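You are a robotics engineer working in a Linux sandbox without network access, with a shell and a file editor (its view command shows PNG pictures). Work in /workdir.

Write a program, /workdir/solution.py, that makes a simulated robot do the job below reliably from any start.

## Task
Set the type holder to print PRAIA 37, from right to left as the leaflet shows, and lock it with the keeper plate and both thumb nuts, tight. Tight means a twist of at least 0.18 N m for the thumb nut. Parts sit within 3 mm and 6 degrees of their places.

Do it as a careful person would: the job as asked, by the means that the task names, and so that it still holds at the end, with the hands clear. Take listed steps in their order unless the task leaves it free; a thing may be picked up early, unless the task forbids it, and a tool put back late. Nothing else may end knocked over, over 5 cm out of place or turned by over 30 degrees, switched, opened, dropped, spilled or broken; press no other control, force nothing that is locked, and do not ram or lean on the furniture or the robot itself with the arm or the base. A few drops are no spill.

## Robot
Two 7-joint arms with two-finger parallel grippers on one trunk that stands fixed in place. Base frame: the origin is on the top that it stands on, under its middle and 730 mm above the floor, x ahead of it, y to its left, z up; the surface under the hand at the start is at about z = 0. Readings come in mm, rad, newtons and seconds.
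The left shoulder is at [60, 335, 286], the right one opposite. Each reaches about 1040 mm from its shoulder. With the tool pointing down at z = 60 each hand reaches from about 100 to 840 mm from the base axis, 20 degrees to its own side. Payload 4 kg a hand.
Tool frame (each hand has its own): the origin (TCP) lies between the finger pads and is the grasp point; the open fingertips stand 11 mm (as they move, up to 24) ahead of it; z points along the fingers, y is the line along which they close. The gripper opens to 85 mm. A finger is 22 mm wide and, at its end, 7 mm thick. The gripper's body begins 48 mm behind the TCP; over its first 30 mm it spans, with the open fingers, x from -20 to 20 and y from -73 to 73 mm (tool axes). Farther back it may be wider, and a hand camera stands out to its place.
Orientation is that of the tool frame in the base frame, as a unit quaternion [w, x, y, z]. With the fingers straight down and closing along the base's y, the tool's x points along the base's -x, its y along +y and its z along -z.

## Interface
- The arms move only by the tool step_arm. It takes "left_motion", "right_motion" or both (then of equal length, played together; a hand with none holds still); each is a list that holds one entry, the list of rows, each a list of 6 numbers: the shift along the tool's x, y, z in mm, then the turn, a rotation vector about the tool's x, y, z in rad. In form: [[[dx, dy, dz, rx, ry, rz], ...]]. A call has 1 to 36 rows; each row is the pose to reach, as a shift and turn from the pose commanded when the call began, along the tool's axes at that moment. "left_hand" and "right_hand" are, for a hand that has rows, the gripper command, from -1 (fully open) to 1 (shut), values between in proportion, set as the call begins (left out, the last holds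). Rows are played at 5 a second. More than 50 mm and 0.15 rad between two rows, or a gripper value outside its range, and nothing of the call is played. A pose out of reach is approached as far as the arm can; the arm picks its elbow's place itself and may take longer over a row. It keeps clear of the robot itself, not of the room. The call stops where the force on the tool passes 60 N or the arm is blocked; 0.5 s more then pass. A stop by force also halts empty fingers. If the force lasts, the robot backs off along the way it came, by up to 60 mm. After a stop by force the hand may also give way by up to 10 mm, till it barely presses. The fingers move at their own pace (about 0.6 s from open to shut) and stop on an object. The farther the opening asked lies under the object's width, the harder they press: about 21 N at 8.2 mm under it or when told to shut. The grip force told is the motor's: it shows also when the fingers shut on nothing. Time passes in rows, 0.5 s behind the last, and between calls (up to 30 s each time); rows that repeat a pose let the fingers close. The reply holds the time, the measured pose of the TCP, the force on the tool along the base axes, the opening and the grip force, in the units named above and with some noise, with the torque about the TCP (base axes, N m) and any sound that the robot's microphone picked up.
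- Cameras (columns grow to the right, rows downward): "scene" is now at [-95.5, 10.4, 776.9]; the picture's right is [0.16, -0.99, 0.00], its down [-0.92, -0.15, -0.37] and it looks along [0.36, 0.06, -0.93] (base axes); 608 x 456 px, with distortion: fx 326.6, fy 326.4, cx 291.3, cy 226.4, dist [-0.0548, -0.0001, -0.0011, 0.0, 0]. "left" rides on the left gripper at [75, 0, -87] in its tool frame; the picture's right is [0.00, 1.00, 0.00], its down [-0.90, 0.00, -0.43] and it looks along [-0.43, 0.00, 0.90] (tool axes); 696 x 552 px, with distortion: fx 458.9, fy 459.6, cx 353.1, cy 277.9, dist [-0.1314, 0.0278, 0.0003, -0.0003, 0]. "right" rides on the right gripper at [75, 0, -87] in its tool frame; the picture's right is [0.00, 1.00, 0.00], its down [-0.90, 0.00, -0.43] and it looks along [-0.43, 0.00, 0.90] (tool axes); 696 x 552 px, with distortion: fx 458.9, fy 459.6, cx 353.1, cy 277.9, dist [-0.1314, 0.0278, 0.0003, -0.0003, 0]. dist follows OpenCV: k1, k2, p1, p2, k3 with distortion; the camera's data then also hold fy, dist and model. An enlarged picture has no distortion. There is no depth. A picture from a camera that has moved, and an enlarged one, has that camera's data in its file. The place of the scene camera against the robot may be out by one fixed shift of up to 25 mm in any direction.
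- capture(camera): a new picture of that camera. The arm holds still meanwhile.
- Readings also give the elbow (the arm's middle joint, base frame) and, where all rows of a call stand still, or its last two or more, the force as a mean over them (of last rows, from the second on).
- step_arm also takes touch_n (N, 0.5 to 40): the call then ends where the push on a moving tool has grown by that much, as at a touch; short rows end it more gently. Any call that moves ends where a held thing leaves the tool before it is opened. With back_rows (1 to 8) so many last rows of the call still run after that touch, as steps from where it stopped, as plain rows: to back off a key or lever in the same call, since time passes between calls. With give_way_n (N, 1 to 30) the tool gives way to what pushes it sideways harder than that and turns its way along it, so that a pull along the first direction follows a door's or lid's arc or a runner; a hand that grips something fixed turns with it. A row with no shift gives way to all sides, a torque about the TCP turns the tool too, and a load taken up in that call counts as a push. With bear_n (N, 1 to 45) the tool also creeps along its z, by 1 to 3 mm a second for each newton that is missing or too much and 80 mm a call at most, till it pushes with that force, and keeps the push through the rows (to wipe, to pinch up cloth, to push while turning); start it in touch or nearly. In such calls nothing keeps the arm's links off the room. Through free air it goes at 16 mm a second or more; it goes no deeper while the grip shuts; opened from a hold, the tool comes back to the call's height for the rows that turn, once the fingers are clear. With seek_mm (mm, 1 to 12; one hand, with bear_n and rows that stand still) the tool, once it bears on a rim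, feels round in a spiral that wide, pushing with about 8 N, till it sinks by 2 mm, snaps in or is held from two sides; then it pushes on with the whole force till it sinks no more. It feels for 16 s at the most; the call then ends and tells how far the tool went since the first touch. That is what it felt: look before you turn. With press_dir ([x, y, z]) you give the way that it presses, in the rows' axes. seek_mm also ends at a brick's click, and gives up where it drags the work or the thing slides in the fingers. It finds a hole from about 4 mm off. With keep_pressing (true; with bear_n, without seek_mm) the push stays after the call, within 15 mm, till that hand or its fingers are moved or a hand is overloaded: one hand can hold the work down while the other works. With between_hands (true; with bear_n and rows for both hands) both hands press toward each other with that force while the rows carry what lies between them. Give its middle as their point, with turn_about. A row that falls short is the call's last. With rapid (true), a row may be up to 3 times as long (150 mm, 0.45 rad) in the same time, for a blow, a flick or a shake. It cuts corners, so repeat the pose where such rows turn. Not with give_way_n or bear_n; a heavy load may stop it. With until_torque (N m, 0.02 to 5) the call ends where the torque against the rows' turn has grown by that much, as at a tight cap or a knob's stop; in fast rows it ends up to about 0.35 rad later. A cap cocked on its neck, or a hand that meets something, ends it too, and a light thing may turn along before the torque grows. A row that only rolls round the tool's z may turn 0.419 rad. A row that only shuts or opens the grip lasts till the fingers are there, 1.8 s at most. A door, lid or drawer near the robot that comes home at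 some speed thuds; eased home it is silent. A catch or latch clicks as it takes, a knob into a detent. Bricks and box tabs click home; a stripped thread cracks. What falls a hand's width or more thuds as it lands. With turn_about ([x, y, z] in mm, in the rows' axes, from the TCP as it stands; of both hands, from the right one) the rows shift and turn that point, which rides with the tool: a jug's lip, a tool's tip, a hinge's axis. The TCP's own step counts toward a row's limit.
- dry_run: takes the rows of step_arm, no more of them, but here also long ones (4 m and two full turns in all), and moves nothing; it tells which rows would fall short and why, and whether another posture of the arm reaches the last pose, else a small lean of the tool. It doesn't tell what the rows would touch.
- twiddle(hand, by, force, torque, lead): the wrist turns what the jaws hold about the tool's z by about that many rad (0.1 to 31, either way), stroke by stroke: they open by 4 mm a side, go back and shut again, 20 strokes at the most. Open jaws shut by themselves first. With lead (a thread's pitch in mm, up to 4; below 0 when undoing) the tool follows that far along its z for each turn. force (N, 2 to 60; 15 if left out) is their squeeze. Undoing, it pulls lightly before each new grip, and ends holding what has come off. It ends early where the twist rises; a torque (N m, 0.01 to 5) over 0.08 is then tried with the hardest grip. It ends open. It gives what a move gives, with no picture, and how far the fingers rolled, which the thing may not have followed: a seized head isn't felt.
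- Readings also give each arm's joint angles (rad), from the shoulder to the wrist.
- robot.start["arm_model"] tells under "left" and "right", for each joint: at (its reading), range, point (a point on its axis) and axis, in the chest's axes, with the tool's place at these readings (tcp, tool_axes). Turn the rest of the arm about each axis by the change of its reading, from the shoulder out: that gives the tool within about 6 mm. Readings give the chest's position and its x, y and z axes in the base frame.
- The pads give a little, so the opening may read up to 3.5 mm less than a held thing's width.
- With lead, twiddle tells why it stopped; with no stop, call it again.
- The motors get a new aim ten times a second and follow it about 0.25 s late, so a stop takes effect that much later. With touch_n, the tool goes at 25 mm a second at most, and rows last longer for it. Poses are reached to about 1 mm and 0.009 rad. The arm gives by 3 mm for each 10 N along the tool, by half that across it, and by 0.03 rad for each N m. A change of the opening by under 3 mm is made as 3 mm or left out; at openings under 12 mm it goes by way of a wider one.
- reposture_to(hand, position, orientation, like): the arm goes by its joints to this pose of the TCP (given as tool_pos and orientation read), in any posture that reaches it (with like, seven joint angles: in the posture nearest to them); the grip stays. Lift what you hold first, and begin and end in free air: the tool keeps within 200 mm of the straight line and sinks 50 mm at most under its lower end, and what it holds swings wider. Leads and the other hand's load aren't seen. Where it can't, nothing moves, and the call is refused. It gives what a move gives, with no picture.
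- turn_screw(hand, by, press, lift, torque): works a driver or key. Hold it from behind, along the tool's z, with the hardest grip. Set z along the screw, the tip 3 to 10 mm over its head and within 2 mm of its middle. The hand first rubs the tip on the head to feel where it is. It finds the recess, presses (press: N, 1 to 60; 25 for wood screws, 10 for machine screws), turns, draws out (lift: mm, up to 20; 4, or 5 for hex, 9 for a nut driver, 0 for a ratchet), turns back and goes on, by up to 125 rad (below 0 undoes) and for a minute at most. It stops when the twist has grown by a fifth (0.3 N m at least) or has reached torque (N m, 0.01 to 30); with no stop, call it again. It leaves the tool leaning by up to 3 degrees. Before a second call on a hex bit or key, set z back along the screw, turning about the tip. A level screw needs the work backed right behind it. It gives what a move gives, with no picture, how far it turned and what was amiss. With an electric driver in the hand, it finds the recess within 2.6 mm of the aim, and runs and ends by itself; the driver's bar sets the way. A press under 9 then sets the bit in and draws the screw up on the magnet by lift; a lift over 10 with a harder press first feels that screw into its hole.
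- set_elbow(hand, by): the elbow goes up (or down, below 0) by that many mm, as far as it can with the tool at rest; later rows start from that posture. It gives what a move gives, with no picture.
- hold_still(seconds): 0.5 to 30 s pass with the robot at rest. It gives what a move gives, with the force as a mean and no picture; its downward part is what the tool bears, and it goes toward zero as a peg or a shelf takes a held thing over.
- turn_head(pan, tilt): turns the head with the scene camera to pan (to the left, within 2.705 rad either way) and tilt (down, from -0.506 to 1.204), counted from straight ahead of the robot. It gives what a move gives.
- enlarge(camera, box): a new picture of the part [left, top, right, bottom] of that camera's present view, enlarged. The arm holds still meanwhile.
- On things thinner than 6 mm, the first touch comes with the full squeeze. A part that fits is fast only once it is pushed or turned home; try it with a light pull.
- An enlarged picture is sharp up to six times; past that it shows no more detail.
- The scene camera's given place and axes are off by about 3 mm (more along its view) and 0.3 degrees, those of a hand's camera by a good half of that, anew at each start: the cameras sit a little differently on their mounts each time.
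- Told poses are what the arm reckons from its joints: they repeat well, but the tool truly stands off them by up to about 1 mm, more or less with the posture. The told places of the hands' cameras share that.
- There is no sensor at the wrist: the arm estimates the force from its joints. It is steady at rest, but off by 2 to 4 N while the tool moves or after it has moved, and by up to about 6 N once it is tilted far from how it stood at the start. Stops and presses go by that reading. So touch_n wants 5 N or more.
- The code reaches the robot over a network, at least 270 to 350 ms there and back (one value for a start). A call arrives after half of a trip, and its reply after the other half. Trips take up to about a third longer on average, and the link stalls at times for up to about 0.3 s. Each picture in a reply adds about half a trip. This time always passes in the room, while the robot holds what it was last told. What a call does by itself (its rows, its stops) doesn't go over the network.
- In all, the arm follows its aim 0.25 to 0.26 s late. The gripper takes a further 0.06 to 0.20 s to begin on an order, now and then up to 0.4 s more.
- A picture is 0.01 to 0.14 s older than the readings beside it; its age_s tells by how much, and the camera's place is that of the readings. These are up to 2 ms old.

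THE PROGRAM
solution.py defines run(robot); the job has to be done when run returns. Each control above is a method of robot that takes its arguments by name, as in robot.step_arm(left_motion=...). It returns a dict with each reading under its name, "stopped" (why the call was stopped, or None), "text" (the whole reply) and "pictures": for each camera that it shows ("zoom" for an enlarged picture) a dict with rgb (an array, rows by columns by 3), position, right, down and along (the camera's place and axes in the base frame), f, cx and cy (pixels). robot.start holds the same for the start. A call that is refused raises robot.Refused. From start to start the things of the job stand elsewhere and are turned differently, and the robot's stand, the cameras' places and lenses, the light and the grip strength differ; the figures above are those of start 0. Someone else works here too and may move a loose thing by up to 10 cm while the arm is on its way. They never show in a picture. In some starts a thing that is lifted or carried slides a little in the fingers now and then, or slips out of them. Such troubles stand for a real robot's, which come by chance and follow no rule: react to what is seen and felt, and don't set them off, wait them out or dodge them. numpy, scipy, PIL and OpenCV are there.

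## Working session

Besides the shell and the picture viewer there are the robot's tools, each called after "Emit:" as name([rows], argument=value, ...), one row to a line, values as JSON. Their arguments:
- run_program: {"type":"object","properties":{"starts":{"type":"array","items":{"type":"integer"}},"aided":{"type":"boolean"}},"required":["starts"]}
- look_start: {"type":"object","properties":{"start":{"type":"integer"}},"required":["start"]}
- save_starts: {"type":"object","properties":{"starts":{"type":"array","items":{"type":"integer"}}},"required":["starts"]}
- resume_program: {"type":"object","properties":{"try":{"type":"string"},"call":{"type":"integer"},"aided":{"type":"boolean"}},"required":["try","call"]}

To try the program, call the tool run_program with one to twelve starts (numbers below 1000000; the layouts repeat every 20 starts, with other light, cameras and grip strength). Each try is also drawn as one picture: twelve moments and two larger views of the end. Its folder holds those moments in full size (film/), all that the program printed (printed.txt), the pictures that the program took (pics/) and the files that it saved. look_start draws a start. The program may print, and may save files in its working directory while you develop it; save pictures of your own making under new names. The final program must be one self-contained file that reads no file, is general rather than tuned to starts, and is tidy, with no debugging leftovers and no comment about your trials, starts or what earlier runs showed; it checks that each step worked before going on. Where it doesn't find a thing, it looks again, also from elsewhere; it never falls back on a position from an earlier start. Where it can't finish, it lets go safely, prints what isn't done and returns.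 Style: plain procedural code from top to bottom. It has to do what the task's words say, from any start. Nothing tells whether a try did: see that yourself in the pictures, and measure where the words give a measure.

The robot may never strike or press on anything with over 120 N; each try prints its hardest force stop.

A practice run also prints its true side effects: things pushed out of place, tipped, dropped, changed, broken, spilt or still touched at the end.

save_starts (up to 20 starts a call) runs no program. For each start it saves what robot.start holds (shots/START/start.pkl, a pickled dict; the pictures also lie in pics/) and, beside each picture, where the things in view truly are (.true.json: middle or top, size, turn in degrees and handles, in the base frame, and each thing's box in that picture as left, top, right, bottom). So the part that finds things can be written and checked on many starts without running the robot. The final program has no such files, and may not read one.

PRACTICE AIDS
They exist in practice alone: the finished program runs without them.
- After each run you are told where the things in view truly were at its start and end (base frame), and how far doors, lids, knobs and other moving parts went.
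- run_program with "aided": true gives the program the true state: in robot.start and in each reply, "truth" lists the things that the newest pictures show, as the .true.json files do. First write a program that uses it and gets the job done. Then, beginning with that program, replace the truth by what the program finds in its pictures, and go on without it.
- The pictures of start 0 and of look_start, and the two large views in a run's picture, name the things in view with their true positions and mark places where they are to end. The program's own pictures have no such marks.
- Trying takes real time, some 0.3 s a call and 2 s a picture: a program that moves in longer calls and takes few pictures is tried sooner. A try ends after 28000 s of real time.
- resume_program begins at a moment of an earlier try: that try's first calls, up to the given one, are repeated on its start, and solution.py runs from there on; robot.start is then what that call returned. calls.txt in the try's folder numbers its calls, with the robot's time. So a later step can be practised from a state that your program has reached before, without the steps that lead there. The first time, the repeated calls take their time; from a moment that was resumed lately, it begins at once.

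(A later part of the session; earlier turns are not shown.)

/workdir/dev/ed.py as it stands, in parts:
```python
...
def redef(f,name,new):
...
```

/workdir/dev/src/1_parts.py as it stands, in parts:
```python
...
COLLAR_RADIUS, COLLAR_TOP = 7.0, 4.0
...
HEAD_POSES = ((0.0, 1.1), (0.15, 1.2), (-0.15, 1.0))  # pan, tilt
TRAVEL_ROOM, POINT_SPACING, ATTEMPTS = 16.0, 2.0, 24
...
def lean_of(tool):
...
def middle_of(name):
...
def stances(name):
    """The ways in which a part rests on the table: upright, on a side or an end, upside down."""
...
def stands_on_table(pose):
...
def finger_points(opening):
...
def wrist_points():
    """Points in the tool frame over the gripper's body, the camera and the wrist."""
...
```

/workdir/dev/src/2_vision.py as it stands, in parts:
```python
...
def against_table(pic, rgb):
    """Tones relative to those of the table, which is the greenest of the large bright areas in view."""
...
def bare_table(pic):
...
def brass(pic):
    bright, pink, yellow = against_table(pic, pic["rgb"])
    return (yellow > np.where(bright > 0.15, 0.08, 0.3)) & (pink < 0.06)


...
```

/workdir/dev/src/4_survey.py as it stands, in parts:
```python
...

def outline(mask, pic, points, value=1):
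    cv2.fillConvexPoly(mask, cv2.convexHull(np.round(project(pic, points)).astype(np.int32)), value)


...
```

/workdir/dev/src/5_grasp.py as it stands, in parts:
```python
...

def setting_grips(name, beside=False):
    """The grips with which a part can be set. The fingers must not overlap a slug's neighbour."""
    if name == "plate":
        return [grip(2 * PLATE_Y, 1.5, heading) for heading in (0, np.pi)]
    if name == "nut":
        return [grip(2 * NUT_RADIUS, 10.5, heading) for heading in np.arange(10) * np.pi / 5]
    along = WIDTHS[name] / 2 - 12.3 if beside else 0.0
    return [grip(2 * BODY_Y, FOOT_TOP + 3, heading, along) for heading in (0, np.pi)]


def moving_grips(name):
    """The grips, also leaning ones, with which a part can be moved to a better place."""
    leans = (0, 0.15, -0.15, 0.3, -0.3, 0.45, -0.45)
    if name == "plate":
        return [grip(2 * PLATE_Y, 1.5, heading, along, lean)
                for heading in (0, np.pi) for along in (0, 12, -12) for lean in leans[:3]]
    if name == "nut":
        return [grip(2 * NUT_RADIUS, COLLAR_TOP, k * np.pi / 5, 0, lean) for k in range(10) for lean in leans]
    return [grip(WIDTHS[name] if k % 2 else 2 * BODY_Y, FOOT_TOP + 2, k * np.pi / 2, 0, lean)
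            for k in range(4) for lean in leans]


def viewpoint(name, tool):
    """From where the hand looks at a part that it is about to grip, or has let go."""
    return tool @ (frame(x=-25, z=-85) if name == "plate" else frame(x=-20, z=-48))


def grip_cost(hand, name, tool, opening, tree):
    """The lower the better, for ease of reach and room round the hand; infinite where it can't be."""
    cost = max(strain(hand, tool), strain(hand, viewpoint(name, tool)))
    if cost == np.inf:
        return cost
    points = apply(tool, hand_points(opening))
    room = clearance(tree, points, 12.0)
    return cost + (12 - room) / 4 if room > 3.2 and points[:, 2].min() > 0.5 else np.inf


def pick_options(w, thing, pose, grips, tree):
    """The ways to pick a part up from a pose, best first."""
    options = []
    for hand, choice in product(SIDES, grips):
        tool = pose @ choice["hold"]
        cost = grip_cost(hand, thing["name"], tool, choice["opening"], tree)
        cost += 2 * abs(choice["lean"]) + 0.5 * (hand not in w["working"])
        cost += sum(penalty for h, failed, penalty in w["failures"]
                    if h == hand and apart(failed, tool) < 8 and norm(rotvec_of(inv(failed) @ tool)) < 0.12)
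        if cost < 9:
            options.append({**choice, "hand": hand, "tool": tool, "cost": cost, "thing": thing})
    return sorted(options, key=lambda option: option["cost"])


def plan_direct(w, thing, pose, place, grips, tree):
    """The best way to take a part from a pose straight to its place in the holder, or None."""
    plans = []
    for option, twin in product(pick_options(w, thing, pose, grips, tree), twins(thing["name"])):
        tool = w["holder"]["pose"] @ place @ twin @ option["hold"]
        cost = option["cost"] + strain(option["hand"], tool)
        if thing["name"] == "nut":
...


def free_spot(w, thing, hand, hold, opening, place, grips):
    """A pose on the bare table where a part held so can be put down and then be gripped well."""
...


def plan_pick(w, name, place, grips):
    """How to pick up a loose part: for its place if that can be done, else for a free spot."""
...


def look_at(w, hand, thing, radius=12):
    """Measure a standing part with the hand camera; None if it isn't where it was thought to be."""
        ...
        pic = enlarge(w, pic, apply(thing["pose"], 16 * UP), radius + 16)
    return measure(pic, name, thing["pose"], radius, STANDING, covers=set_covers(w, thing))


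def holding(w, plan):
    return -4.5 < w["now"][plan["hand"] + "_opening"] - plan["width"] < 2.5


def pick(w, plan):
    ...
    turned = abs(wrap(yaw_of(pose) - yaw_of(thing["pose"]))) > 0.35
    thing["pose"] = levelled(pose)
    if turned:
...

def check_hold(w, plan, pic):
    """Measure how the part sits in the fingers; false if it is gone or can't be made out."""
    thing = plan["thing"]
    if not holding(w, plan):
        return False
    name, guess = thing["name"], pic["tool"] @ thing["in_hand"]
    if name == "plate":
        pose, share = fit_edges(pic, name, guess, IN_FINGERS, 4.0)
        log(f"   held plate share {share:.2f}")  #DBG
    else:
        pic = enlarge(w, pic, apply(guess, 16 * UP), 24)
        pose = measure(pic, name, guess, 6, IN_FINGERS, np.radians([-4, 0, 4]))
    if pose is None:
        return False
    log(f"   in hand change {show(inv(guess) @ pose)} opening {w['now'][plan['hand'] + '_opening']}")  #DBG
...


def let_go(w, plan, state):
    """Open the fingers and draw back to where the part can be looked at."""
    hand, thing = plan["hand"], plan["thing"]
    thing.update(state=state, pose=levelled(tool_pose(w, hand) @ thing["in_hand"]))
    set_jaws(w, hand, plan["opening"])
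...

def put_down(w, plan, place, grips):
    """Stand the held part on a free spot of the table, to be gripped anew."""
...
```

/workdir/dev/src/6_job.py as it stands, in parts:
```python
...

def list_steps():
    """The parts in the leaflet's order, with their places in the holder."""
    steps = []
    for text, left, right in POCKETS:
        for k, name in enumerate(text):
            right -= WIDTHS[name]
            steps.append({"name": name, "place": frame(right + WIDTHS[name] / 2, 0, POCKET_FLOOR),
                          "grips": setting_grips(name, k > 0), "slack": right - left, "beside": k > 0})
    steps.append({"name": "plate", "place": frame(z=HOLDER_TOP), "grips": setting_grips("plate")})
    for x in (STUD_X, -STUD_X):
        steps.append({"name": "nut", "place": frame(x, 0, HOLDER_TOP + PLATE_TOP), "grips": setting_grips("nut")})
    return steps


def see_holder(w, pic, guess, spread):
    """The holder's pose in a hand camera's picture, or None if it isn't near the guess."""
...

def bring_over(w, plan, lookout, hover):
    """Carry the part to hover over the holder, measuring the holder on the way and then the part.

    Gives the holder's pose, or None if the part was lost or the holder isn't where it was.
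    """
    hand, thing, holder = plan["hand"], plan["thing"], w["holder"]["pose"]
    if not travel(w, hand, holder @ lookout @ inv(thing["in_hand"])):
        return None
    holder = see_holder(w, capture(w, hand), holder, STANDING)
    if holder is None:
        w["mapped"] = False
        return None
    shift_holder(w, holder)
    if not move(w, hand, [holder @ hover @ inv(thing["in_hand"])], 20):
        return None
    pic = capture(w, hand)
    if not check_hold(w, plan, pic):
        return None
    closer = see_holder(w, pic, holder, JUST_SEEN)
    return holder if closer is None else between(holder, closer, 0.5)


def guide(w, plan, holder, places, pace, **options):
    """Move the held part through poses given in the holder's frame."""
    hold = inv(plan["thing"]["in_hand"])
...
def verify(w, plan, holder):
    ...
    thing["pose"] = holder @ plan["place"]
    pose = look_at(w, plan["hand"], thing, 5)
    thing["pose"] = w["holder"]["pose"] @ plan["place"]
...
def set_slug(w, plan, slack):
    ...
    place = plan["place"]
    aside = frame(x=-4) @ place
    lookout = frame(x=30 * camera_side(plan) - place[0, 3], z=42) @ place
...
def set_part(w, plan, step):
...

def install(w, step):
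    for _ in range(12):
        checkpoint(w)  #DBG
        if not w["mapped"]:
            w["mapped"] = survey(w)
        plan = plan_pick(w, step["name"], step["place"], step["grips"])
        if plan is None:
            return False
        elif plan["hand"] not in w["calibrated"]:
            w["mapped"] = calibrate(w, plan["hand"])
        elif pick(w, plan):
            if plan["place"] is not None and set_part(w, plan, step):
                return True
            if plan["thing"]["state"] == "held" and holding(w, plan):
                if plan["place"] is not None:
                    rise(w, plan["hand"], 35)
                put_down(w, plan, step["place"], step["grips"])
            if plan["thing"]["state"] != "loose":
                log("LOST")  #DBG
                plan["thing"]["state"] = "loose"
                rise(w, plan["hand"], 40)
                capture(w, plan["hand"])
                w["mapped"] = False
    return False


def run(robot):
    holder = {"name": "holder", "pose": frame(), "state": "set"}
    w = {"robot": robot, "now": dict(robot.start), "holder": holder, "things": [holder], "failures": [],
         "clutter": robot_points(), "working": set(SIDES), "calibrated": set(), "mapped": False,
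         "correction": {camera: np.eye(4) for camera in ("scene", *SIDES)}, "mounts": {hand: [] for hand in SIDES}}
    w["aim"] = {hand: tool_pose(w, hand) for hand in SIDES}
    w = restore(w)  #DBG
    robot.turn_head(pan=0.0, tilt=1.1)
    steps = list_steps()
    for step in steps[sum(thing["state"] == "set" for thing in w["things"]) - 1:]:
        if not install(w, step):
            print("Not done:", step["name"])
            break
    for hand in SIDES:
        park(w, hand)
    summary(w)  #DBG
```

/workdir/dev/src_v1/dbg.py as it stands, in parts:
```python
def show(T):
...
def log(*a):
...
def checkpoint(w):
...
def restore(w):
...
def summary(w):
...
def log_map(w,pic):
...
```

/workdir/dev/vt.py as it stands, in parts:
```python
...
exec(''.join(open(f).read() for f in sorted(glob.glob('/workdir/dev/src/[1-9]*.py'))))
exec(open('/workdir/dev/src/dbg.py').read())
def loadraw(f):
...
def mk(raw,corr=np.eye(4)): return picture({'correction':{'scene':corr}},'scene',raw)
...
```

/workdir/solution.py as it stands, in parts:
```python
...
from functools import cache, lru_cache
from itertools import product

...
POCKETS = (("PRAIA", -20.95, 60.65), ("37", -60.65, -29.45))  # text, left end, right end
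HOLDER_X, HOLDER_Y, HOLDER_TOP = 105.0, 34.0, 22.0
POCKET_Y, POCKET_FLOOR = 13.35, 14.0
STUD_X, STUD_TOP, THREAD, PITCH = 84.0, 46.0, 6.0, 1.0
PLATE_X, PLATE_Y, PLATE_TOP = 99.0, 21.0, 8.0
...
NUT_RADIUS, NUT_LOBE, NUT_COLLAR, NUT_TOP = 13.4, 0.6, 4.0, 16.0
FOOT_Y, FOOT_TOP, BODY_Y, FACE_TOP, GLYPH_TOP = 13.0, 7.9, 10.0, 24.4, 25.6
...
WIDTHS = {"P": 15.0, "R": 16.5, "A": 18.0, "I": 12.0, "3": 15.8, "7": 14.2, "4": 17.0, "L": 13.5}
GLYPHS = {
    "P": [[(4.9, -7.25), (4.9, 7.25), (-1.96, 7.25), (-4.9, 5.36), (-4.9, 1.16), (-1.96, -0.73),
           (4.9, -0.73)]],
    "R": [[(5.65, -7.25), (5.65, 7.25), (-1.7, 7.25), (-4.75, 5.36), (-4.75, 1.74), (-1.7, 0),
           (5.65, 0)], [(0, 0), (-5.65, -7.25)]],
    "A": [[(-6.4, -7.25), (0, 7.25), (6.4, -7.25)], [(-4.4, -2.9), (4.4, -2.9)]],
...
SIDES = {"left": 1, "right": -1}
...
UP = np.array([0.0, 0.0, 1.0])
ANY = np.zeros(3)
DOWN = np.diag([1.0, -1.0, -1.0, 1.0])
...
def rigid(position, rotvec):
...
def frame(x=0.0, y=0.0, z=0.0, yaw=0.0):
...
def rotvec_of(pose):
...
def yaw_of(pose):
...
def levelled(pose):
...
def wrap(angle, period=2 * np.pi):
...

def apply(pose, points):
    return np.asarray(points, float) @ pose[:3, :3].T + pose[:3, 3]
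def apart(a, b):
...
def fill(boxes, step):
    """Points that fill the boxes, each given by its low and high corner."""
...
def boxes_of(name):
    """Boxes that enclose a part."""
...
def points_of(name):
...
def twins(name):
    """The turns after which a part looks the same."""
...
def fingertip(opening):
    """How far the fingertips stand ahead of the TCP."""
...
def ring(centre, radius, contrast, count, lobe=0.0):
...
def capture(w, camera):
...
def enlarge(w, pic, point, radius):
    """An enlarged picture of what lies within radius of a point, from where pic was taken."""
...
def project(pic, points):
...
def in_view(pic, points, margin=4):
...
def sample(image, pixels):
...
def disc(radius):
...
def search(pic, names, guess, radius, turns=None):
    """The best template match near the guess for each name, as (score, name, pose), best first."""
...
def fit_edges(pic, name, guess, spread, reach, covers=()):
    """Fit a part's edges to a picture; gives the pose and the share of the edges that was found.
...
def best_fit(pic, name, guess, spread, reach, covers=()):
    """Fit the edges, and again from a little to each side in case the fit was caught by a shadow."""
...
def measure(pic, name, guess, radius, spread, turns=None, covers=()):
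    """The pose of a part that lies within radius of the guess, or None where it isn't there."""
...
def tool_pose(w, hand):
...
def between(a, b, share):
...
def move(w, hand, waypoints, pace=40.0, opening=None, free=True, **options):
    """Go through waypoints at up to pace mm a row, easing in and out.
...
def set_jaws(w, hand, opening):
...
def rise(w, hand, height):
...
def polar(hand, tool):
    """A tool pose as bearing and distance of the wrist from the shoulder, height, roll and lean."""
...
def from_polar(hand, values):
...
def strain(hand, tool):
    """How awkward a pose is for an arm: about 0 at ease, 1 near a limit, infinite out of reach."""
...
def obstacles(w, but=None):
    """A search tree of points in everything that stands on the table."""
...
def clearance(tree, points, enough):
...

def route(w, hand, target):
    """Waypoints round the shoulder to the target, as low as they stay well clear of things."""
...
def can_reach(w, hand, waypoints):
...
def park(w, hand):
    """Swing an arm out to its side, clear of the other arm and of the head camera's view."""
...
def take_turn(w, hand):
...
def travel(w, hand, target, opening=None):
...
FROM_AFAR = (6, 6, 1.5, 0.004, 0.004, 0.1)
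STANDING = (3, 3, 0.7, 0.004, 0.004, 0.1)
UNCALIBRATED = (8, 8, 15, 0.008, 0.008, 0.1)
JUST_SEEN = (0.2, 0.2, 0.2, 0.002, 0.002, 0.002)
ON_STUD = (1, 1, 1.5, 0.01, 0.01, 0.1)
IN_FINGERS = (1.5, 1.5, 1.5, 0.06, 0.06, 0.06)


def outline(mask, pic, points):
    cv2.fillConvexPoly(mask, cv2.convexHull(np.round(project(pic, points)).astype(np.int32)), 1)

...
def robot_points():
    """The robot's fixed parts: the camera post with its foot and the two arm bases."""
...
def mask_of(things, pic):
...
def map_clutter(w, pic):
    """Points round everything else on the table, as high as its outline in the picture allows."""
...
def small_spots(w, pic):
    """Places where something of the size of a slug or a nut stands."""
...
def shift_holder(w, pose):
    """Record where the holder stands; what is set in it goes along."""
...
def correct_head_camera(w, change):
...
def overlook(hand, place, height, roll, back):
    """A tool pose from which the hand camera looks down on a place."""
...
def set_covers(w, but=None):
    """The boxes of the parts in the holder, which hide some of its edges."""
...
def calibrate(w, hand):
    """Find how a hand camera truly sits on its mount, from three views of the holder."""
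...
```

```bash
cd /workdir/dev; cat > t10.py <<'E'
exec(open('/workdir/dev/vt.py').read())
import sys
ims=[]
for f in sys.argv[1:]:
    pic=mk(loadraw('/workdir/runs/'+f))
    im=pic['rgb'][:,:,::-1].astype(np.uint8).copy()
    im[bare_table(pic)]//=3
    im[brass(pic)]=(255,0,255)
    ims.append(cv2.resize(im,(400,310),interpolation=cv2.INTER_AREA))
while len(ims)%3: ims.append(ims[0]*0)
cv2.imwrite('a.png',np.vstack([np.hstack(ims[k:k+3]) for k in range(0,len(ims),3)]))
E
python3 t10.py 014_start8/pics/005_scene 014_start3/pics/273_scene 014_start7/pics/005_scene 014_start3/pics/271_right 014_start7/pics/302_left $(cd ../runs; for s in 8 2 4 5; do ls 014_start$s/pics/0[12]*t.png | sed -n 1p | sed s/.png//; done)
```

```text
(no output)
```

View /workdir/dev/a.png

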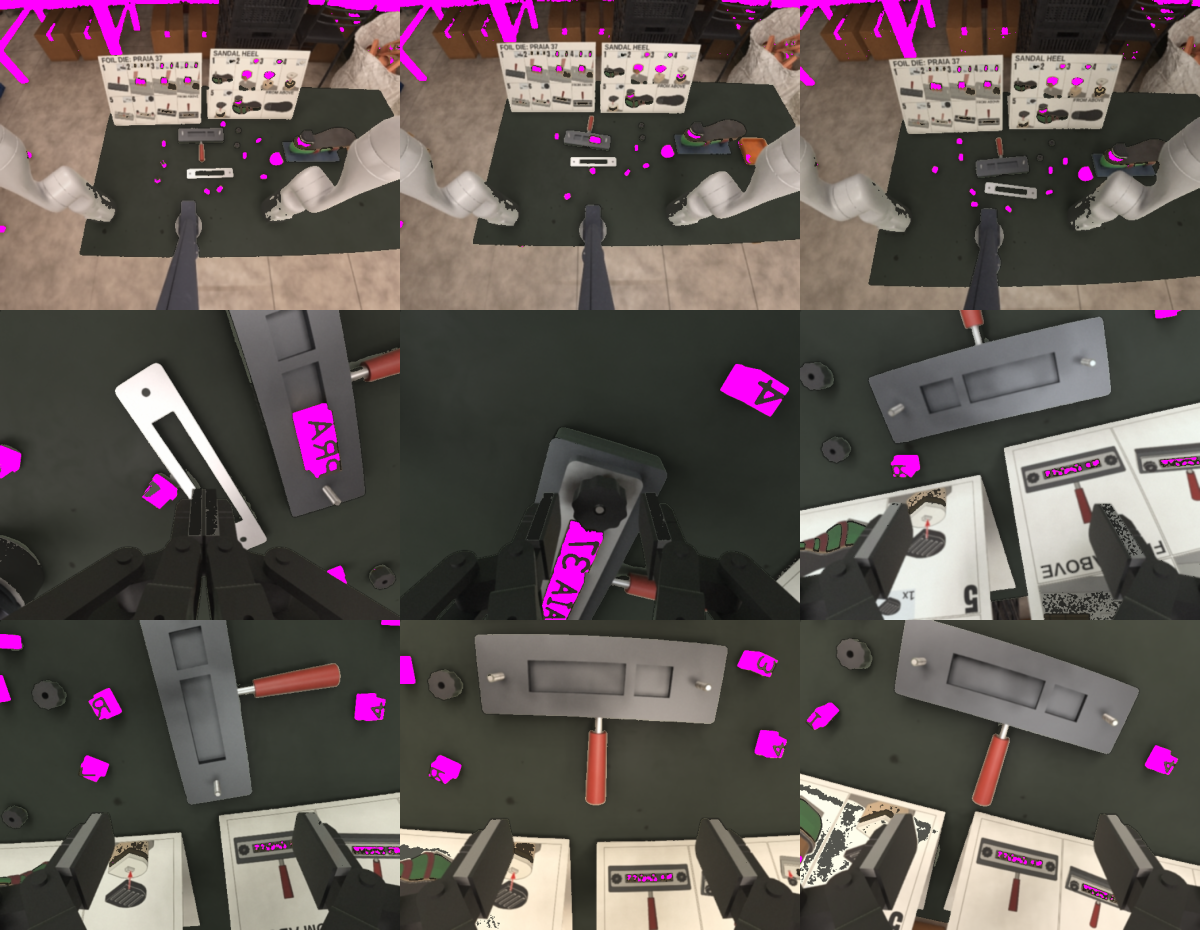

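```bash
cd /workdir/dev; mv src/6_job.py src/7_job.py; mv src/5_grasp.py src/6_grasp.py
cat > src/5_fallen.py <<'E'
# ---------------------------------------------------------------------------------------------
# Finding a part that the head camera misses, however it lies, by its outline in several views
# ---------------------------------------------------------------------------------------------

def likeness(w, pic, name):
    """1 where a picture has a part's colour, -1 where it hasn't, 0 where something else explains it."""
    bright, pink, yellow = against_table(pic, pic["rgb"])
    if name == "plate":
        own, alike = (pink > 0.06) & (yellow < 0.1) & (bright > -0.4), ()
    elif name == "nut":
        own, alike = (bright < -0.65) | brass(pic), ("holder", "nut", *GLYPHS)
    else:
        own, alike = cv2.morphologyEx(brass(pic).astype(np.uint8), cv2.MORPH_CLOSE, disc(5)) > 0, GLYPHS
    explained, hidden = np.zeros((2, *own.shape), np.uint8)
    for thing in sorted(w["things"], key=lambda thing: thing["name"] not in ("holder", "plate")):
        explained[cv2.dilate(mask_of([thing], pic), disc(2)) > 0] = thing["name"] in alike
    for tool, box in pic["covers"]:
        outline(hidden, pic, apply(tool, fill([box], 500)))
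    return np.where(own, 1.0 - explained, -1.0) * (hidden == 0)


def silhouette(pic, corners, margin=0):
    """The pixels that boxes with these corners cover, as a window of the picture and a mask in it."""
    pixels = project(pic, corners.reshape(-1, 3))
    size = np.array(pic["rgb"].shape[1::-1])
    low = np.clip(pixels.min(0).astype(int) - margin, 0, size - 1)
    high = np.clip(pixels.max(0).astype(int) + margin + 1, low + 1, size)
    mask = np.zeros((high - low)[::-1], np.uint8)
    for box in (16 * (pixels - low)).astype(np.int32).reshape(-1, 8, 2):
        cv2.fillConvexPoly(mask, cv2.convexHull(box), 1, shift=4)
    return np.s_[low[1]:high[1], low[0]:high[0]], mask


def fit_outline(views, name, centre):
    """The pose near centre in which a part best covers its colour in all views, and how well, up to 1."""
    corners = apply(inv(middle_of(name)), fill(boxes_of(name), 500))
    random = np.random.default_rng(0)

    def scored(middle):
        masks = [silhouette(pic, apply(middle, corners)) for pic, _ in views]
        return sum((like[window] * mask).sum() for (_, like), (window, mask) in zip(views, masks)), middle

    def climb(best, sizes):
        for size in sizes:
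            step = size * random.normal(size=6) * (random.random(6) < 0.5)
            other = scored(best[1] @ rigid(step[:3], step[3:] / norm(np.cross(corners[0], np.eye(3)), axis=1)))
            best = other if other[0] >= best[0] else best
        return best

    def leaders(fits, count):
        return sorted(fits, key=lambda fit: -fit[0])[:count]

    fits = []
    for stance in stances(name):
        turned = [frame(*centre, yaw) @ rigid(ANY, rotvec_of(stance)) for yaw in np.radians(range(0, 360, 15))]
        fits += [climb(fit, np.geomspace(5, 1, 60)) for fit in leaders(map(scored, turned), 8)]
    fits = [climb(fit, np.geomspace(2, 0.1, 500)) for fit in leaders(fits, 8)]
    middle = leaders(fits, 1)[0][1]
    inside, around = [], []
    for pic, like in views:
        window, mask = silhouette(pic, apply(middle, corners), 8)
        inside += list(like[window][mask > 0])
        around += list(like[window][cv2.dilate(mask, disc(8)) > mask])
    hits = inside.count(1)
    quality = hits / (hits + inside.count(-1) + around.count(1) + 0.2 * inside.count(0) + 1)
    return middle @ inv(middle_of(name)), quality


def right_way_round(views, name, pose):
    """Settle what an outline leaves open: a plate has two like faces, a nut's collar is its brass end."""
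    flipped = pose @ middle_of(name) @ DOWN @ inv(middle_of(name))
    upper, lower = sorted((pose, flipped), key=tilt_of)
    if name != "nut":
        return upper if name == "plate" else pose
    collar = ring((0, 0, 1), COLLAR_RADIUS, 0, 40)[:, :3]
    shares = [np.mean([sample(brass(pic).astype(np.float32), project(pic, apply(way, collar))[None])
                       for pic, _ in views]) for way in (upper, lower)]
    log(f"   collar {np.round(shares, 2)}")  #DBG
    pose = lower if shares[1] > shares[0] + 0.1 else upper
    return pose @ frame(yaw=np.arctan2(pose[2, 1], pose[2, 0]))


def look_round(w, name, spot):
    """Look at a spot from three sides with a hand camera; gives the part's pose if it lies near it."""
    tree = obstacles(w)
    tours = {hand: [overlook(hand, frame(*spot[:2]), 125, roll, -10) for roll in (1.9, 0, -1.9)] for hand in SIDES}
    tours = {hand: [tool for tool in tour if strain(hand, tool) < 3 and hand_room(tree, tool, 85) > 8]
             for hand, tour in tours.items()}
    hand = max(SIDES, key=lambda hand: (len(tours[hand]), hand in w["calibrated"], hand in w["working"]))
    if len(tours[hand]) < 2 or not (hand in w["calibrated"] or calibrate(w, hand)):
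        return None
    pics = [capture(w, hand) for tool in tours[hand] if travel(w, hand, tool, 85)]
    views = [(pic, likeness(w, pic, name)) for pic in pics]
    log_views(w, name, spot, pics)  #DBG
    return locate(views, name, spot) if len(views) > 1 else None


def locate(views, name, spot):
    size = norm(boxes_of(name)[0][1][:2])
    cells = fill([((-60 - size, -60 - size, 2), (60 + size, 60 + size, 50))], 4.0) + spot * [1, 1, 0]
    votes = sum(sample(like, project(pic, cells).reshape(-1, 13, 2)).ravel() * in_view(pic, cells)
                for pic, like in views)
    cells = cells[votes > 1.5]
    if len(cells) < 20:
        return None
    crowds = cKDTree(cells).query_ball_point(cells[::1 + len(cells) // 300], 1.5 * size)
    pose, quality = fit_outline(views, name, cells[max(crowds, key=len)].mean(0))
    log(f"   outline {name} quality {quality:.2f} middle {(pose @ middle_of(name))[:3, 3].round(1)} z {pose[:3, 2].round(2)} x {pose[:3, 0].round(2)} low {apply(pose, points_of(name))[:, 2].min():.1f}")  #DBG
    return right_way_round(views, name, pose) if quality > 0.6 else None


def missing(w):
    """The parts of the job that aren't on the map."""
    wanted = Counter(step["name"] for step in list_steps())
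    return list((wanted - Counter(thing["name"] for thing in w["things"])).elements())


def take_stock(w, head_pose):
    """Map the table anew, and seek what is missing from close by, first where a part was last held."""
    spots = survey(w, head_pose)
    if spots is None:
        return False
    if w["last_place"] is not None:
        spots = [w["last_place"], *sorted(spots, key=lambda spot: norm(spot - w["last_place"]))]
    studs = [w["holder"]["pose"] @ frame(x) for x in (STUD_X, -STUD_X)]
    for name in missing(w):
        for spot in spots[:6]:
            pose = look_round(w, name, spot)
            if pose is not None:
                screwed_on = name == "nut" and min(apart(pose, stud) for stud in studs) < 3
                w["things"].append({"name": name, "pose": pose, "state": "caught" if screwed_on else "loose"})
                break
    return True


E
cat > /tmp/e3.py <<'E'
import sys; sys.path.insert(0,'/workdir/dev'); from ed import *
sub('2_','np.where(bright > 0.15, 0.08, 0.3)','np.interp(bright, (0.1, 0.4), (0.3, -0.03))')
sub('3_','''def route(w, hand, target):''','''def hand_room(tree, tool, *openings):
    """How much room a hand has, up to 12 mm; its body is given a wider berth than its fingers."""
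    fingers = apply(tool, np.vstack([finger_points(opening) for opening in openings]))
    return min(clearance(tree, fingers, 12.0), clearance(tree, apply(tool, wrist_points()), 16.0) - 4)


def route(w, hand, target):''')
sub('4_','points, value=1):','points):'); sub('4_','np.int32)), value)','np.int32)), 1)')
redef('4_','survey','''
def find_holder(w, wide):
    """Find the holder in a head camera's picture; the first time this also tells that camera's height."""
    first = w["holder"] not in w["things"]
    guess = search(wide, ("holder",), frame(320), 330)[0][2]
    covers = [(guess @ inv(w["holder"]["pose"]) @ place, box) for place, box in set_covers(w)]
    close_up = enlarge(w, wide, guess[:3, 3], 150)
    pose = measure(close_up, "holder", guess, 15, UNCALIBRATED if first else FROM_AFAR, covers=covers)
    if pose is None:
        return False
    if first:
        correct_head_camera(w, frame(z=-pose[2, 3]))
        w["things"].append(w["holder"])
    shift_holder(w, pose)
    return True


def survey(w, head_pose):
    """With both arms aside, find the holder, the parts that stand on the table and the clutter.

    Gives the spots where something else was seen, or None if the holder wasn't found.
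    """
    for hand in SIDES:
        park(w, hand)
    w["robot"].turn_head(pan=head_pose[0], tilt=head_pose[1])
    wide = w["head_view"] = capture(w, "scene")
    w["things"] = [thing for thing in w["things"] if thing["state"] == "set"]
    if not find_holder(w, wide):
        return None
    if "plate" in missing(w):
        pose = measure(wide, "plate", frame(280), 420, FROM_AFAR)
        if pose is not None:
            add_standing(w, "plate", pose)
    close_ups, unexplained = [], []
    for spot in small_spots(w, wide):
        if not any(in_view(pic, [spot], 50)[0] for pic in close_ups):
            close_ups.append(enlarge(w, wide, spot, 105))
        pic = min(close_ups, key=lambda p: abs(project(p, [spot]) / p["rgb"].shape[1::-1] - 0.5).max())
        matches = [search(pic, names, frame(*spot[:2]), 12)[0] for names in (tuple(GLYPHS), ("nut",))]
        score, name, pose = max(matches, key=lambda match: match[0])
        pose, share = fit_edges(pic, name, pose, FROM_AFAR, 1.0)
        if share > 0.4 or score > 0.75: log(f"   spot {spot[:2].round()} {name} score {score:.2f} share {share:.2f} {show(pose)}")  #DBG
        if not (score > 0.7 and share > 0.55 and add_standing(w, name, pose)):
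            unexplained.append(spot)
    map_clutter(w, wide)
    log_map(w, wide)  #DBG
    return unexplained
''')
sub('4_','''def find_holder(w, wide):''','''def add_standing(w, name, pose):
    """Record a part that stands on the table; false if it would have to lie on another one."""
    pose = frame(*pose[:2, 3], 0, yaw_of(pose))
    others = np.vstack([apply(thing["pose"], points_of(thing["name"])) for thing in w["things"]])
    if clearance(cKDTree(others), apply(pose, points_of(name) * [0.9, 0.9, 1]), POINT_SPACING) < POINT_SPACING / 2:
        return False
    w["things"].append({"name": name, "pose": pose, "state": "loose"})
    return True


def find_holder(w, wide):''')
sub('4_','first = w["holder"] not in w["things"]','first = not w["things"]')

# ---- grasp
redef('6_','grip','''
def grip(tips, width, flaw=0.0):
    """A grip across a width, from the fingertips' pose in the part's frame; "hold" is the tool's."""
    return {"hold": tips @ frame(z=-fingertip(width)), "width": width, "opening": width + 9, "flaw": flaw}
''')
redef('6_','setting_grips','''
def setting_grips(name, place, beside=False):
    """The grips from above with which a part can be set. The fingers mustn't overlap a slug's neighbour."""
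    width, height = {"plate": (2 * PLATE_Y, 1.5), "nut": (2 * NUT_RADIUS, 10.5)}.get(name, (2 * BODY_Y, FOOT_TOP + 3))
    along = WIDTHS[name] / 2 - 12.3 if beside else 0.0
    headings = np.linspace(0, 2 * np.pi, 10 if name == "nut" else 2, endpoint=False)
    return [{**grip(twin @ frame(along, 0, height, heading) @ DOWN, width), "place": place @ inv(twin)}
            for twin, heading in product(twins(name), headings)]
''')
redef('6_','moving_grips','''
@cache
def moving_grips(name):
    """The grips from all round a part, across each of its axes, where the pads get a fair hold."""
    axes = [frame(yaw=k * np.pi / 2) for k in range(4)] + [rigid(ANY, (k * np.pi / 2, 0, 0)) for k in (1, -1)]
    grips = []
    for axis, lean in product(axes, np.radians(range(0, 360, 10))):
        centred = middle_of(name) @ axis @ rigid(ANY, (0, lean, 0))
        x, y, z = apply(inv(centred), points_of(name)).T
        for along, depth in product((0, 5, -5, 9, -9), (6, 4, 2, 0, -2, -4)):
            outside = np.maximum(abs(x - along) - 11, z - depth)
            half = round(y[outside < 2].max(initial=0), 1)
            area = POINT_SPACING ** 2 * np.sum((outside < 0) & (y > half - 0.1))
            if area > 40 and half < 30:
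                grips.append(grip(centred @ frame(along, 0, depth), 2 * half, 100 / area + abs(along) / 20))
    return sorted(grips, key=lambda choice: choice["flaw"])


def over_table(pose, choice):
    """Whether a hand with this grip comes from above and stays off the table."""
    tool = pose @ choice["hold"]
    return (lean_of(tool) < 1.15 and apply(tool, finger_points(choice["width"]))[:, 2].min() > 1
            and apply(tool, wrist_points())[:, 2].min() > 9)
''')
redef('6_','grip_cost','''
def reach_cost(w, hand, tool):
    """The strain of a pose, raised where the hand has failed in that pose before."""
    return strain(hand, tool) + sum(penalty for h, failed, penalty in w["failures"] if h == hand
                                    and apart(failed, tool) < 15 and norm(rotvec_of(inv(failed) @ tool)) < 0.15)


def grip_cost(w, hand, name, pose, choice, tree):
    """The lower the better, for ease of reach and room round the hand; infinite where it can't be."""
    tool = pose @ choice["hold"]
    cost = max(reach_cost(w, hand, tool), strain(hand, viewpoint(name, tool)))
    if cost == np.inf:
        return cost
    room = hand_room(tree, tool, choice["opening"], choice["width"])
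    return cost + np.interp(room, (1.8, 3.5, 12), (5, 2, 0), left=np.inf)
''')
redef('6_','pick_options','''
def pick_options(w, thing, pose, grips, tree):
    """The ways to pick a part up from a pose."""
    options = []
    for hand, choice in product(SIDES, [choice for choice in grips if over_table(pose, choice)]):
        tool = pose @ choice["hold"]
        cost = grip_cost(w, hand, thing["name"], pose, choice, tree)
        if cost < 9:
            cost += choice["flaw"] + 2 * lean_of(tool) ** 2 + 0.5 * (hand not in w["working"])
            options.append({**choice, "hand": hand, "tool": tool, "cost": cost, "thing": thing, "spot": pose})
    return options
''')
redef('6_','plan_direct','''
def plan_direct(w, thing, pose, step, tree):
    """The best way to take a part that stands in this pose straight to its place, or None."""
    plans = pick_options(w, thing, pose, step["grips"], tree) if stands_on_table(pose) else []
    for plan in plans:
        plan["end"] = w["holder"]["pose"] @ plan["place"] @ plan["hold"]
        plan["cost"] += reach_cost(w, plan["hand"], plan["end"])
        if thing["name"] == "nut":
            plan["cost"] += abs(polar(plan["hand"], plan["end"])[3])
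    return min((plan for plan in plans if plan["cost"] < 12), key=lambda plan: plan["cost"], default=None)
''')
redef('6_','free_spot','''
def onward_cost(w, thing, pose, step, tree):
    """How hard it is to take a part on from a pose: to its place if it stands, else to stand it up."""
    if stands_on_table(pose):
        plan = plan_direct(w, thing, pose, step, tree)
        return plan["cost"] - 0.8 if plan else np.inf
    righting = (choice for choice in moving_grips(thing["name"])
                if over_table(frame(), choice) and over_table(pose, choice))
    return min((grip_cost(w, hand, thing["name"], pose, choice, tree)
                for hand, choice in product(SIDES, islice(righting, 6))), default=np.inf)


def free_spot(w, plan, stance, step, tree):
    """A pose on the bare table where a part can be put down in a stance and then be gripped well."""
    thing, spots = plan["thing"], w["table"][::7]
    spots = spots[(spots[:, 0] > 140) & (spots[:, 0] < 460) & (abs(spots[:, 1]) < 260)]
    merit = np.minimum(tree.query(spots)[0], 90) - 0.08 * norm(spots - thing["pose"][:3, 3], axis=1)
    yaws = yaw_of(plan["tool"] @ inv(stance @ plan["hold"])) + np.radians(sorted(range(-180, 180, 30), key=abs))
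    for enough, spot, yaw in product((0.8, 2.5), spots[np.argsort(-merit)[:90:3]], yaws):
        pose = frame(*spot[:2], 0, yaw) @ stance
        if (grip_cost(w, plan["hand"], thing["name"], pose, plan, tree) < enough
                and clearance(tree, apply(pose, points_of(thing["name"])), 12.0) >= 12
                and onward_cost(w, thing, pose, step, tree) < enough):
            return pose
    return None


def plan_move(w, thing, step):
    """A way to bring a part to a free spot, as nearly upright as one move can, or None."""
    tree = obstacles(w, thing)
    options = pick_options(w, thing, thing["pose"], moving_grips(thing["name"]), tree)
    for stance in stances(thing["name"]):
        plans = sorted((option for option in options if over_table(stance, option)),
                       key=lambda plan: plan["cost"] + 2 * lean_of(stance @ plan["hold"]) ** 2)
        for plan in plans[:12:4]:
            spot = free_spot(w, plan, stance, step, tree)
            if spot is not None:
                return {**plan, "place": None, "spot": spot, "end": spot @ plan["hold"]}
    return None
''')
redef('6_','plan_pick','''
def plan_pick(w, step):
    """How to pick up a loose part for a step: for its place if that can be done, else for a free spot.

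    What lies on the holder or the plate is cleared away first.
    """
    loose = [thing for thing in w["things"] if thing["state"] == "loose"]
    piled = [thing for thing in loose if apply(thing["pose"], points_of(thing["name"]))[:, 2].min() > 4]
    things = [thing for thing in loose if thing["name"] == step["name"]]
    direct = filter(None, (plan_direct(w, thing, thing["pose"], step, obstacles(w, thing)) for thing in things))
    plans = chain((plan_move(w, thing, step_for(thing["name"], step)) for thing in piled),
                  sorted(direct, key=lambda plan: plan["cost"]), (plan_move(w, thing, step) for thing in things))
    return next(filter(None, plans), None)
''')
redef('6_','plan_pick','''
def plan_pick(w, step):
    """How to pick up a loose part for a step: for its place if that can be done, else for a free spot.

    A fallen part comes before its like, as it may lie in the way.
    """
    things = [thing for thing in w["things"] if thing["name"] == step["name"] and thing["state"] == "loose"]
    fallen = (plan_move(w, thing, step) for thing in things if not stands_on_table(thing["pose"]))
    direct = filter(None, (plan_direct(w, thing, thing["pose"], step, obstacles(w, thing)) for thing in things))
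    awkward = (plan_move(w, thing, step) for thing in things if stands_on_table(thing["pose"]))
    return next(filter(None, chain(fallen, sorted(direct, key=lambda plan: plan["cost"]), awkward)), None)
''')
sub('1_','from itertools import product','from itertools import chain, islice, product')
redef('6_','holding','''
def holding(w, plan):
    return w["now"][plan["hand"] + "_opening"] > 4
''')
redef('6_','pick','''
def reachable(w, plan, view):
    """Ask the arm whether it can go by a viewpoint to the part and on to where the part is to go."""
    hand = plan["hand"]
    there = route(w, hand, view)[1::2] + [plan["tool"]]
    onward = [frame(z=40) @ from_polar(hand, values)
              for values in np.linspace(polar(hand, plan["tool"]), polar(hand, plan["end"]), 12)]
    for waypoints in (there, there + onward + [plan["end"]]):
        if not can_reach(w, hand, waypoints):
            w["failures"].append((hand, waypoints[-1], np.inf if waypoints is there else 3))
            return False
    return True


def pick(w, plan):
    """Look at a standing part from close by, grip the part and lift it; true if it is in the fingers."""
    hand, thing = plan["hand"], plan["thing"]
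    name, pose = thing["name"], thing["pose"]
    standing = stands_on_table(pose)
    view = viewpoint(name, plan["tool"]) if standing else frame(z=55) @ plan["tool"]
    log(f"pick {name} {hand} cost {plan['cost']:.2f} width {plan['width']} flaw {plan['flaw']:.2f} direct {plan['place'] is not None} polar {polar(hand, plan['tool']).round(2).tolist()} to {polar(hand, plan['end']).round(2).tolist()}")  #DBG
    take_turn(w, hand)
    if not reachable(w, plan, view):
        return False
    w["last_place"] = pose[:3, 3]
    if not travel(w, hand, view, 85 if name == "plate" else plan["opening"]):
        pose = None
    elif standing:
        pose = look_at(w, hand, thing)
    if standing and pose is not None:
        turned = abs(wrap(yaw_of(pose) - yaw_of(thing["pose"]))) > 0.35
        pose = thing["pose"] = frame(*pose[:2, 3], max(pose[2, 3], 0), yaw_of(pose))
        if turned:
            return False
    if pose is not None:
        tool = pose @ plan["hold"]
        dip = apply(pose, points_of(name))[:, 2].max() - apply(tool, finger_points(plan["opening"]))[:, 2].min()
        if (move(w, hand, [frame(z=45) @ tool, frame(z=dip + 8) @ tool], 15, plan["opening"])
                and move(w, hand, [tool], 5, touch_n=8)):
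            set_jaws(w, hand, 0)
            if abs(w["now"][hand + "_opening"] - plan["width"]) < 3.5:
                thing.update(state="held", in_hand=inv(tool_pose(w, hand)) @ pose)
                thing["in_hand"][1, 3] = inv(plan["hold"])[1, 3]
                rise(w, hand, 30)
                return True
            set_jaws(w, hand, plan["opening"])
        rise(w, hand, 45)
    w["failures"].append((hand, plan["tool"], 3))
    w["mapped"] = False
    return False
''')
redef('6_','check_hold','''
def check_hold(w, plan, pic):
    """Measure how the part sits in the fingers; false if it is gone or can't be made out."""
    thing = plan["thing"]
    name, guess = thing["name"], pic["tool"] @ thing["in_hand"]
    if name != "plate":
        pic = enlarge(w, pic, apply(guess, 16 * UP), 24)
    pose = measure(pic, name, guess, 6, IN_FINGERS, SMALL_TURNS)
    if pose is None:
        return False
    log(f"   in hand change {show(inv(guess) @ pose)} opening {w['now'][plan['hand'] + '_opening']}")  #DBG
    thing["in_hand"] = inv(pic["tool"]) @ pose
    return True
''')
redef('6_','put_down','''
def put_down(w, plan):
    """Lay the held part on the plan's spot, to be gripped anew; where it has been lost, note that."""
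    hand, thing = plan["hand"], plan["thing"]
    tool = plan["spot"] @ inv(thing["in_hand"])
    log(f"put down at {show(plan['spot'])}")  #DBG
    if thing["state"] == "held" and holding(w, plan):
        arrived = travel(w, hand, frame(z=30) @ tool) and move(w, hand, [frame(z=8) @ tool], 5, touch_n=8)
        if holding(w, plan):
            lowest = apply(w["aim"][hand] @ thing["in_hand"], points_of(thing["name"]))[:, 2].min()
            move(w, hand, [frame(z=-lowest - 1.5) @ w["aim"][hand]], 2, free=False, touch_n=7)
            kept = holding(w, plan)
            let_go(w, plan, "loose")
            if arrived and kept and stands_on_table(plan["spot"]):
                thing["pose"] = plan["spot"]
                return
    log("LOST")  #DBG
    if thing["state"] == "held":
        thing["pose"] = tool_pose(w, hand) @ thing["in_hand"]
        rise(w, hand, 40)
    thing["state"] = "loose"
    w.update(mapped=False, last_place=thing["pose"][:3, 3])
''')
sub('6_','pose=levelled(tool_pose(w, hand) @ thing["in_hand"]))','pose=tool_pose(w, hand) @ thing["in_hand"])')
redef('1_','levelled','')
sub('6_','''def look_at(w, hand, thing, radius=12):''','''def look_at(w, hand, thing, radius=12, turns=None):''')
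sub('6_','STANDING, covers=set_covers(w, thing))','STANDING, turns, set_covers(w, thing))')
sub('4_','''IN_FINGERS = (1.5, 1.5, 1.5, 0.06, 0.06, 0.06)
''','''IN_FINGERS = (1.5, 1.5, 1.5, 0.06, 0.06, 0.06)
SMALL_TURNS = np.radians([-3, 0, 3])
''')

# ---- job
redef('7_','list_steps','''
@cache
def list_steps():
    """The parts in the leaflet's order, with their places in the holder."""
    steps = []
    for text, left, right in POCKETS:
        for k, name in enumerate(text):
            right -= WIDTHS[name]
            steps.append({"name": name, "place": frame(right + WIDTHS[name] / 2, 0, POCKET_FLOOR),
                          "slack": right - left, "beside": k > 0})
    steps.append({"name": "plate", "place": frame(z=HOLDER_TOP), "beside": False})
    steps += [{"name": "nut", "place": frame(x, 0, HOLDER_TOP + PLATE_TOP), "beside": False} for x in (STUD_X, -STUD_X)]
    return [{**step, "grips": setting_grips(step["name"], step["place"], step["beside"])} for step in steps]
''')
redef('7_','see_holder','''
def all_covers(w, plan, pic):
    """The boxes of the parts in the holder and of the one in the fingers."""
    thing = plan["thing"]
    return set_covers(w) + [(pic["tool"] @ thing["in_hand"], (np.array(low) - 2, np.array(high) + 2))
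                            for low, high in boxes_of(thing["name"])]
''')
redef('7_','bring_over','''
def bring_over(w, plan, lookout, hover):
    """Carry the part to hover over the holder, measuring the holder on the way and then the part.

    Gives the holder's pose, or None if the part was lost or the holder isn't where it was.
    """
    hand, thing, holder = plan["hand"], plan["thing"], w["holder"]["pose"]
    if not (holding(w, plan) and travel(w, hand, holder @ lookout @ inv(thing["in_hand"]))):
        return None
    pic = capture(w, hand)
    holder = measure(pic, "holder", holder, 15, STANDING, SMALL_TURNS, all_covers(w, plan, pic))
    if holder is None:
        w["mapped"] = False
        return None
    shift_holder(w, holder)
    if not (move(w, hand, [holder @ hover @ inv(thing["in_hand"])], 20) and holding(w, plan)):
        return None
    pic = capture(w, hand)
    if not check_hold(w, plan, pic):
        return None
    closer, share = best_fit(pic, "holder", holder, JUST_SEEN, 1.0, all_covers(w, plan, pic))
    log(f"   holder share {share:.2f} {show(closer)}")  #DBG
    return between(holder, closer, 0.5) if share > 0.6 else holder
''')
sub('7_','look_at(w, plan["hand"], thing, 5)','look_at(w, plan["hand"], thing, 5, SMALL_TURNS)')
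sub('7_','aside = frame(x=-4) @ place','aside = frame(x=-6) @ place')
redef('7_','install','''
def install(w, step):
    """Get one part into its place, looking again and trying again where something goes amiss."""
    fruitless = 0
    for _ in range(ATTEMPTS):
        checkpoint(w)  #DBG
        if not w["mapped"]:
            w["mapped"] = take_stock(w, HEAD_POSES[max(fruitless - 1, 0)])
        plan = plan_pick(w, step) if w["mapped"] else None
        if plan is None:
            fruitless, w["mapped"] = fruitless + 1, False
            if fruitless > len(HEAD_POSES):
                break
        elif plan["hand"] not in w["calibrated"]:
            w["mapped"] = calibrate(w, plan["hand"])
        elif pick(w, plan):
            sabotage(w, plan)  #DBG
            if plan["place"] is not None:
                if set_part(w, plan, step):
                    return True
                w["failures"].append((plan["hand"], plan["end"], 0.5))
            put_down(w, plan)
    return False
''')
redef('7_','run','''
def run(robot):
    w = {"robot": robot, "now": dict(robot.start), "holder": {"name": "holder", "pose": frame(), "state": "set"},
         "things": [], "clutter": robot_points(), "failures": [], "last_place": None, "mapped": False,
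         "working": set(SIDES), "calibrated": set(), "mounts": {hand: [] for hand in SIDES},
         "correction": {camera: np.eye(4) for camera in ("scene", *SIDES)}}
    w["aim"] = {hand: tool_pose(w, hand) for hand in SIDES}
    w = restore(w)  #DBG
    steps = list_steps()
    steps = steps[max(sum(thing["state"] == "set" for thing in w["things"]) - 1, 0):]  #DBG
    while steps and install(w, steps[0]):
        steps = steps[1:]
    for hand in SIDES:
        park(w, hand)
    if steps:
        print("Not done. Still to be set:", ", ".join(step["name"] for step in steps))
    summary(w)  #DBG
''')
open('/workdir/dev/src/dbg.py','a').write('''
def sabotage(w,plan): pass
def log_views(w,name,spot,pics):
    d=(name,spot,w['things'],[{**p,'rgb':p['rgb'].round().astype(np.uint8)} for p in pics])
    open(f"views_{int(w['now']['clock'])}.pkl",'wb').write(zlib.compress(pickle.dumps(d)))
''')
E
python3 /tmp/e3.py; bash build.sh; grep -n "hand_points\|levelled\|see_holder\|table_tone" src/*.py; python3 -m pyflakes ../solution.py 2>&1 | head
```

```text
python3.13: No module named pyflakes
```

```bash
cd /workdir; grep -h -i "rolled" runs/014_start1/printed.txt | cut -c1-420 | head -4; grep -h -o -i "STOP [a-z][^{]*" runs/01[0-4]*/printed.txt | grep -v "stopped in row" | sed 's/[0-9.]\+/N/g' | sort | uniq -c | cut -c1-250; grep -h "nut \[" runs/014_start[167]/log.txt | cut -c1-80
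```

```text
      > t465.2 l n1 [15, 0.28] at [376.1, -72.9, 67.8] err [0.0, 0.0, 0.0] F [0.0, 0.5, 0.8] o 40.8 g 0.0 j7 2.412  {'fingers rolled': 14.992, 'strokes': 6}
      > t538.2 l n1 [15, 0.28] at [375.8, -72.9, 66.5] err [0.0, 0.0, 0.0] F [1.1, -0.8, 0.2] o 40.8 g 0.1 j7 1.838  {'fingers rolled': 14.992, 'strokes': 6}
      > t591.4 l n1 [np.float64(11.28), 0.28] at [376.8, -73.0, 65.4] err [0.0, 0.0, 0.0] F [1.5, -0.7, 0.7] o 40.8 g 0.1 j7 0.658 STOP the twist at the wrist rose to the torque asked for {'fingers rolled': 7.732, 'strokes': 5}
      > t680.2 l n1 [15, 0.28] at [372.7, 94.9, 68.6] err [0.0, 0.0, 0.0] F [0.7, -0.4, 0.9] o 40.8 g 0.1 j7 1.925  {'fingers rolled': 14.992, 'strokes': 6}
      7 STOP the twist at the wrist rose to the torque asked for 
   nut [-0.12 0.26 3.63 | -0.1 -0.0 4.53] share 0.84
   nut [0.07 0.38 1.32 | -0.1 -0.0 8.50] share 0.88
   nut [-0.24 -0.02 -0.09 | -0.0 0.0 -16.96] share 0.84
   nut [0.19 0.31 3.58 | 0.0 0.1 4.76] share 0.82
   nut [-0.01 0.05 1.69 | -0.1 0.1 -20.04] share 0.90
   nut [-0.25 0.15 0.07 | -0.0 0.0 12.28] share 0.80
   nut [0.06 0.30 3.80 | -0.1 0.1 4.38] share 0.86
   nut [-0.11 -0.10 1.34 | -0.1 -0.1 -8.03] share 0.83
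   nut [-0.30 0.18 0.06 | -0.1 -0.0 -18.61] share 0.87
   nut [0.03 -0.09 3.17 | -0.1 0.1 3.29] share 0.84
   nut [-0.03 -0.07 1.10 | -0.0 0.0 -15.17] share 0.81
   nut [-0.28 -0.11 -0.51 | -0.0 0.1 17.83] share 0.92
   nut [0.29 0.51 3.57 | -0.0 -0.1 4.04] share 0.88
   nut [0.09 0.47 1.17 | -0.1 -0.1 8.54] share 0.79
   nut [-0.37 0.38 -0.35 | 0.0 0.0 -15.22] share 0.94
   nut [0.04 0.23 3.93 | 0.0 -0.1 4.89] share 0.82
   nut [0.14 0.58 1.45 | -0.0 -0.2 9.16] share 0.81
   nut [-0.01 -0.02 0.29 | -0.1 0.1 21.90] share 0.81
```

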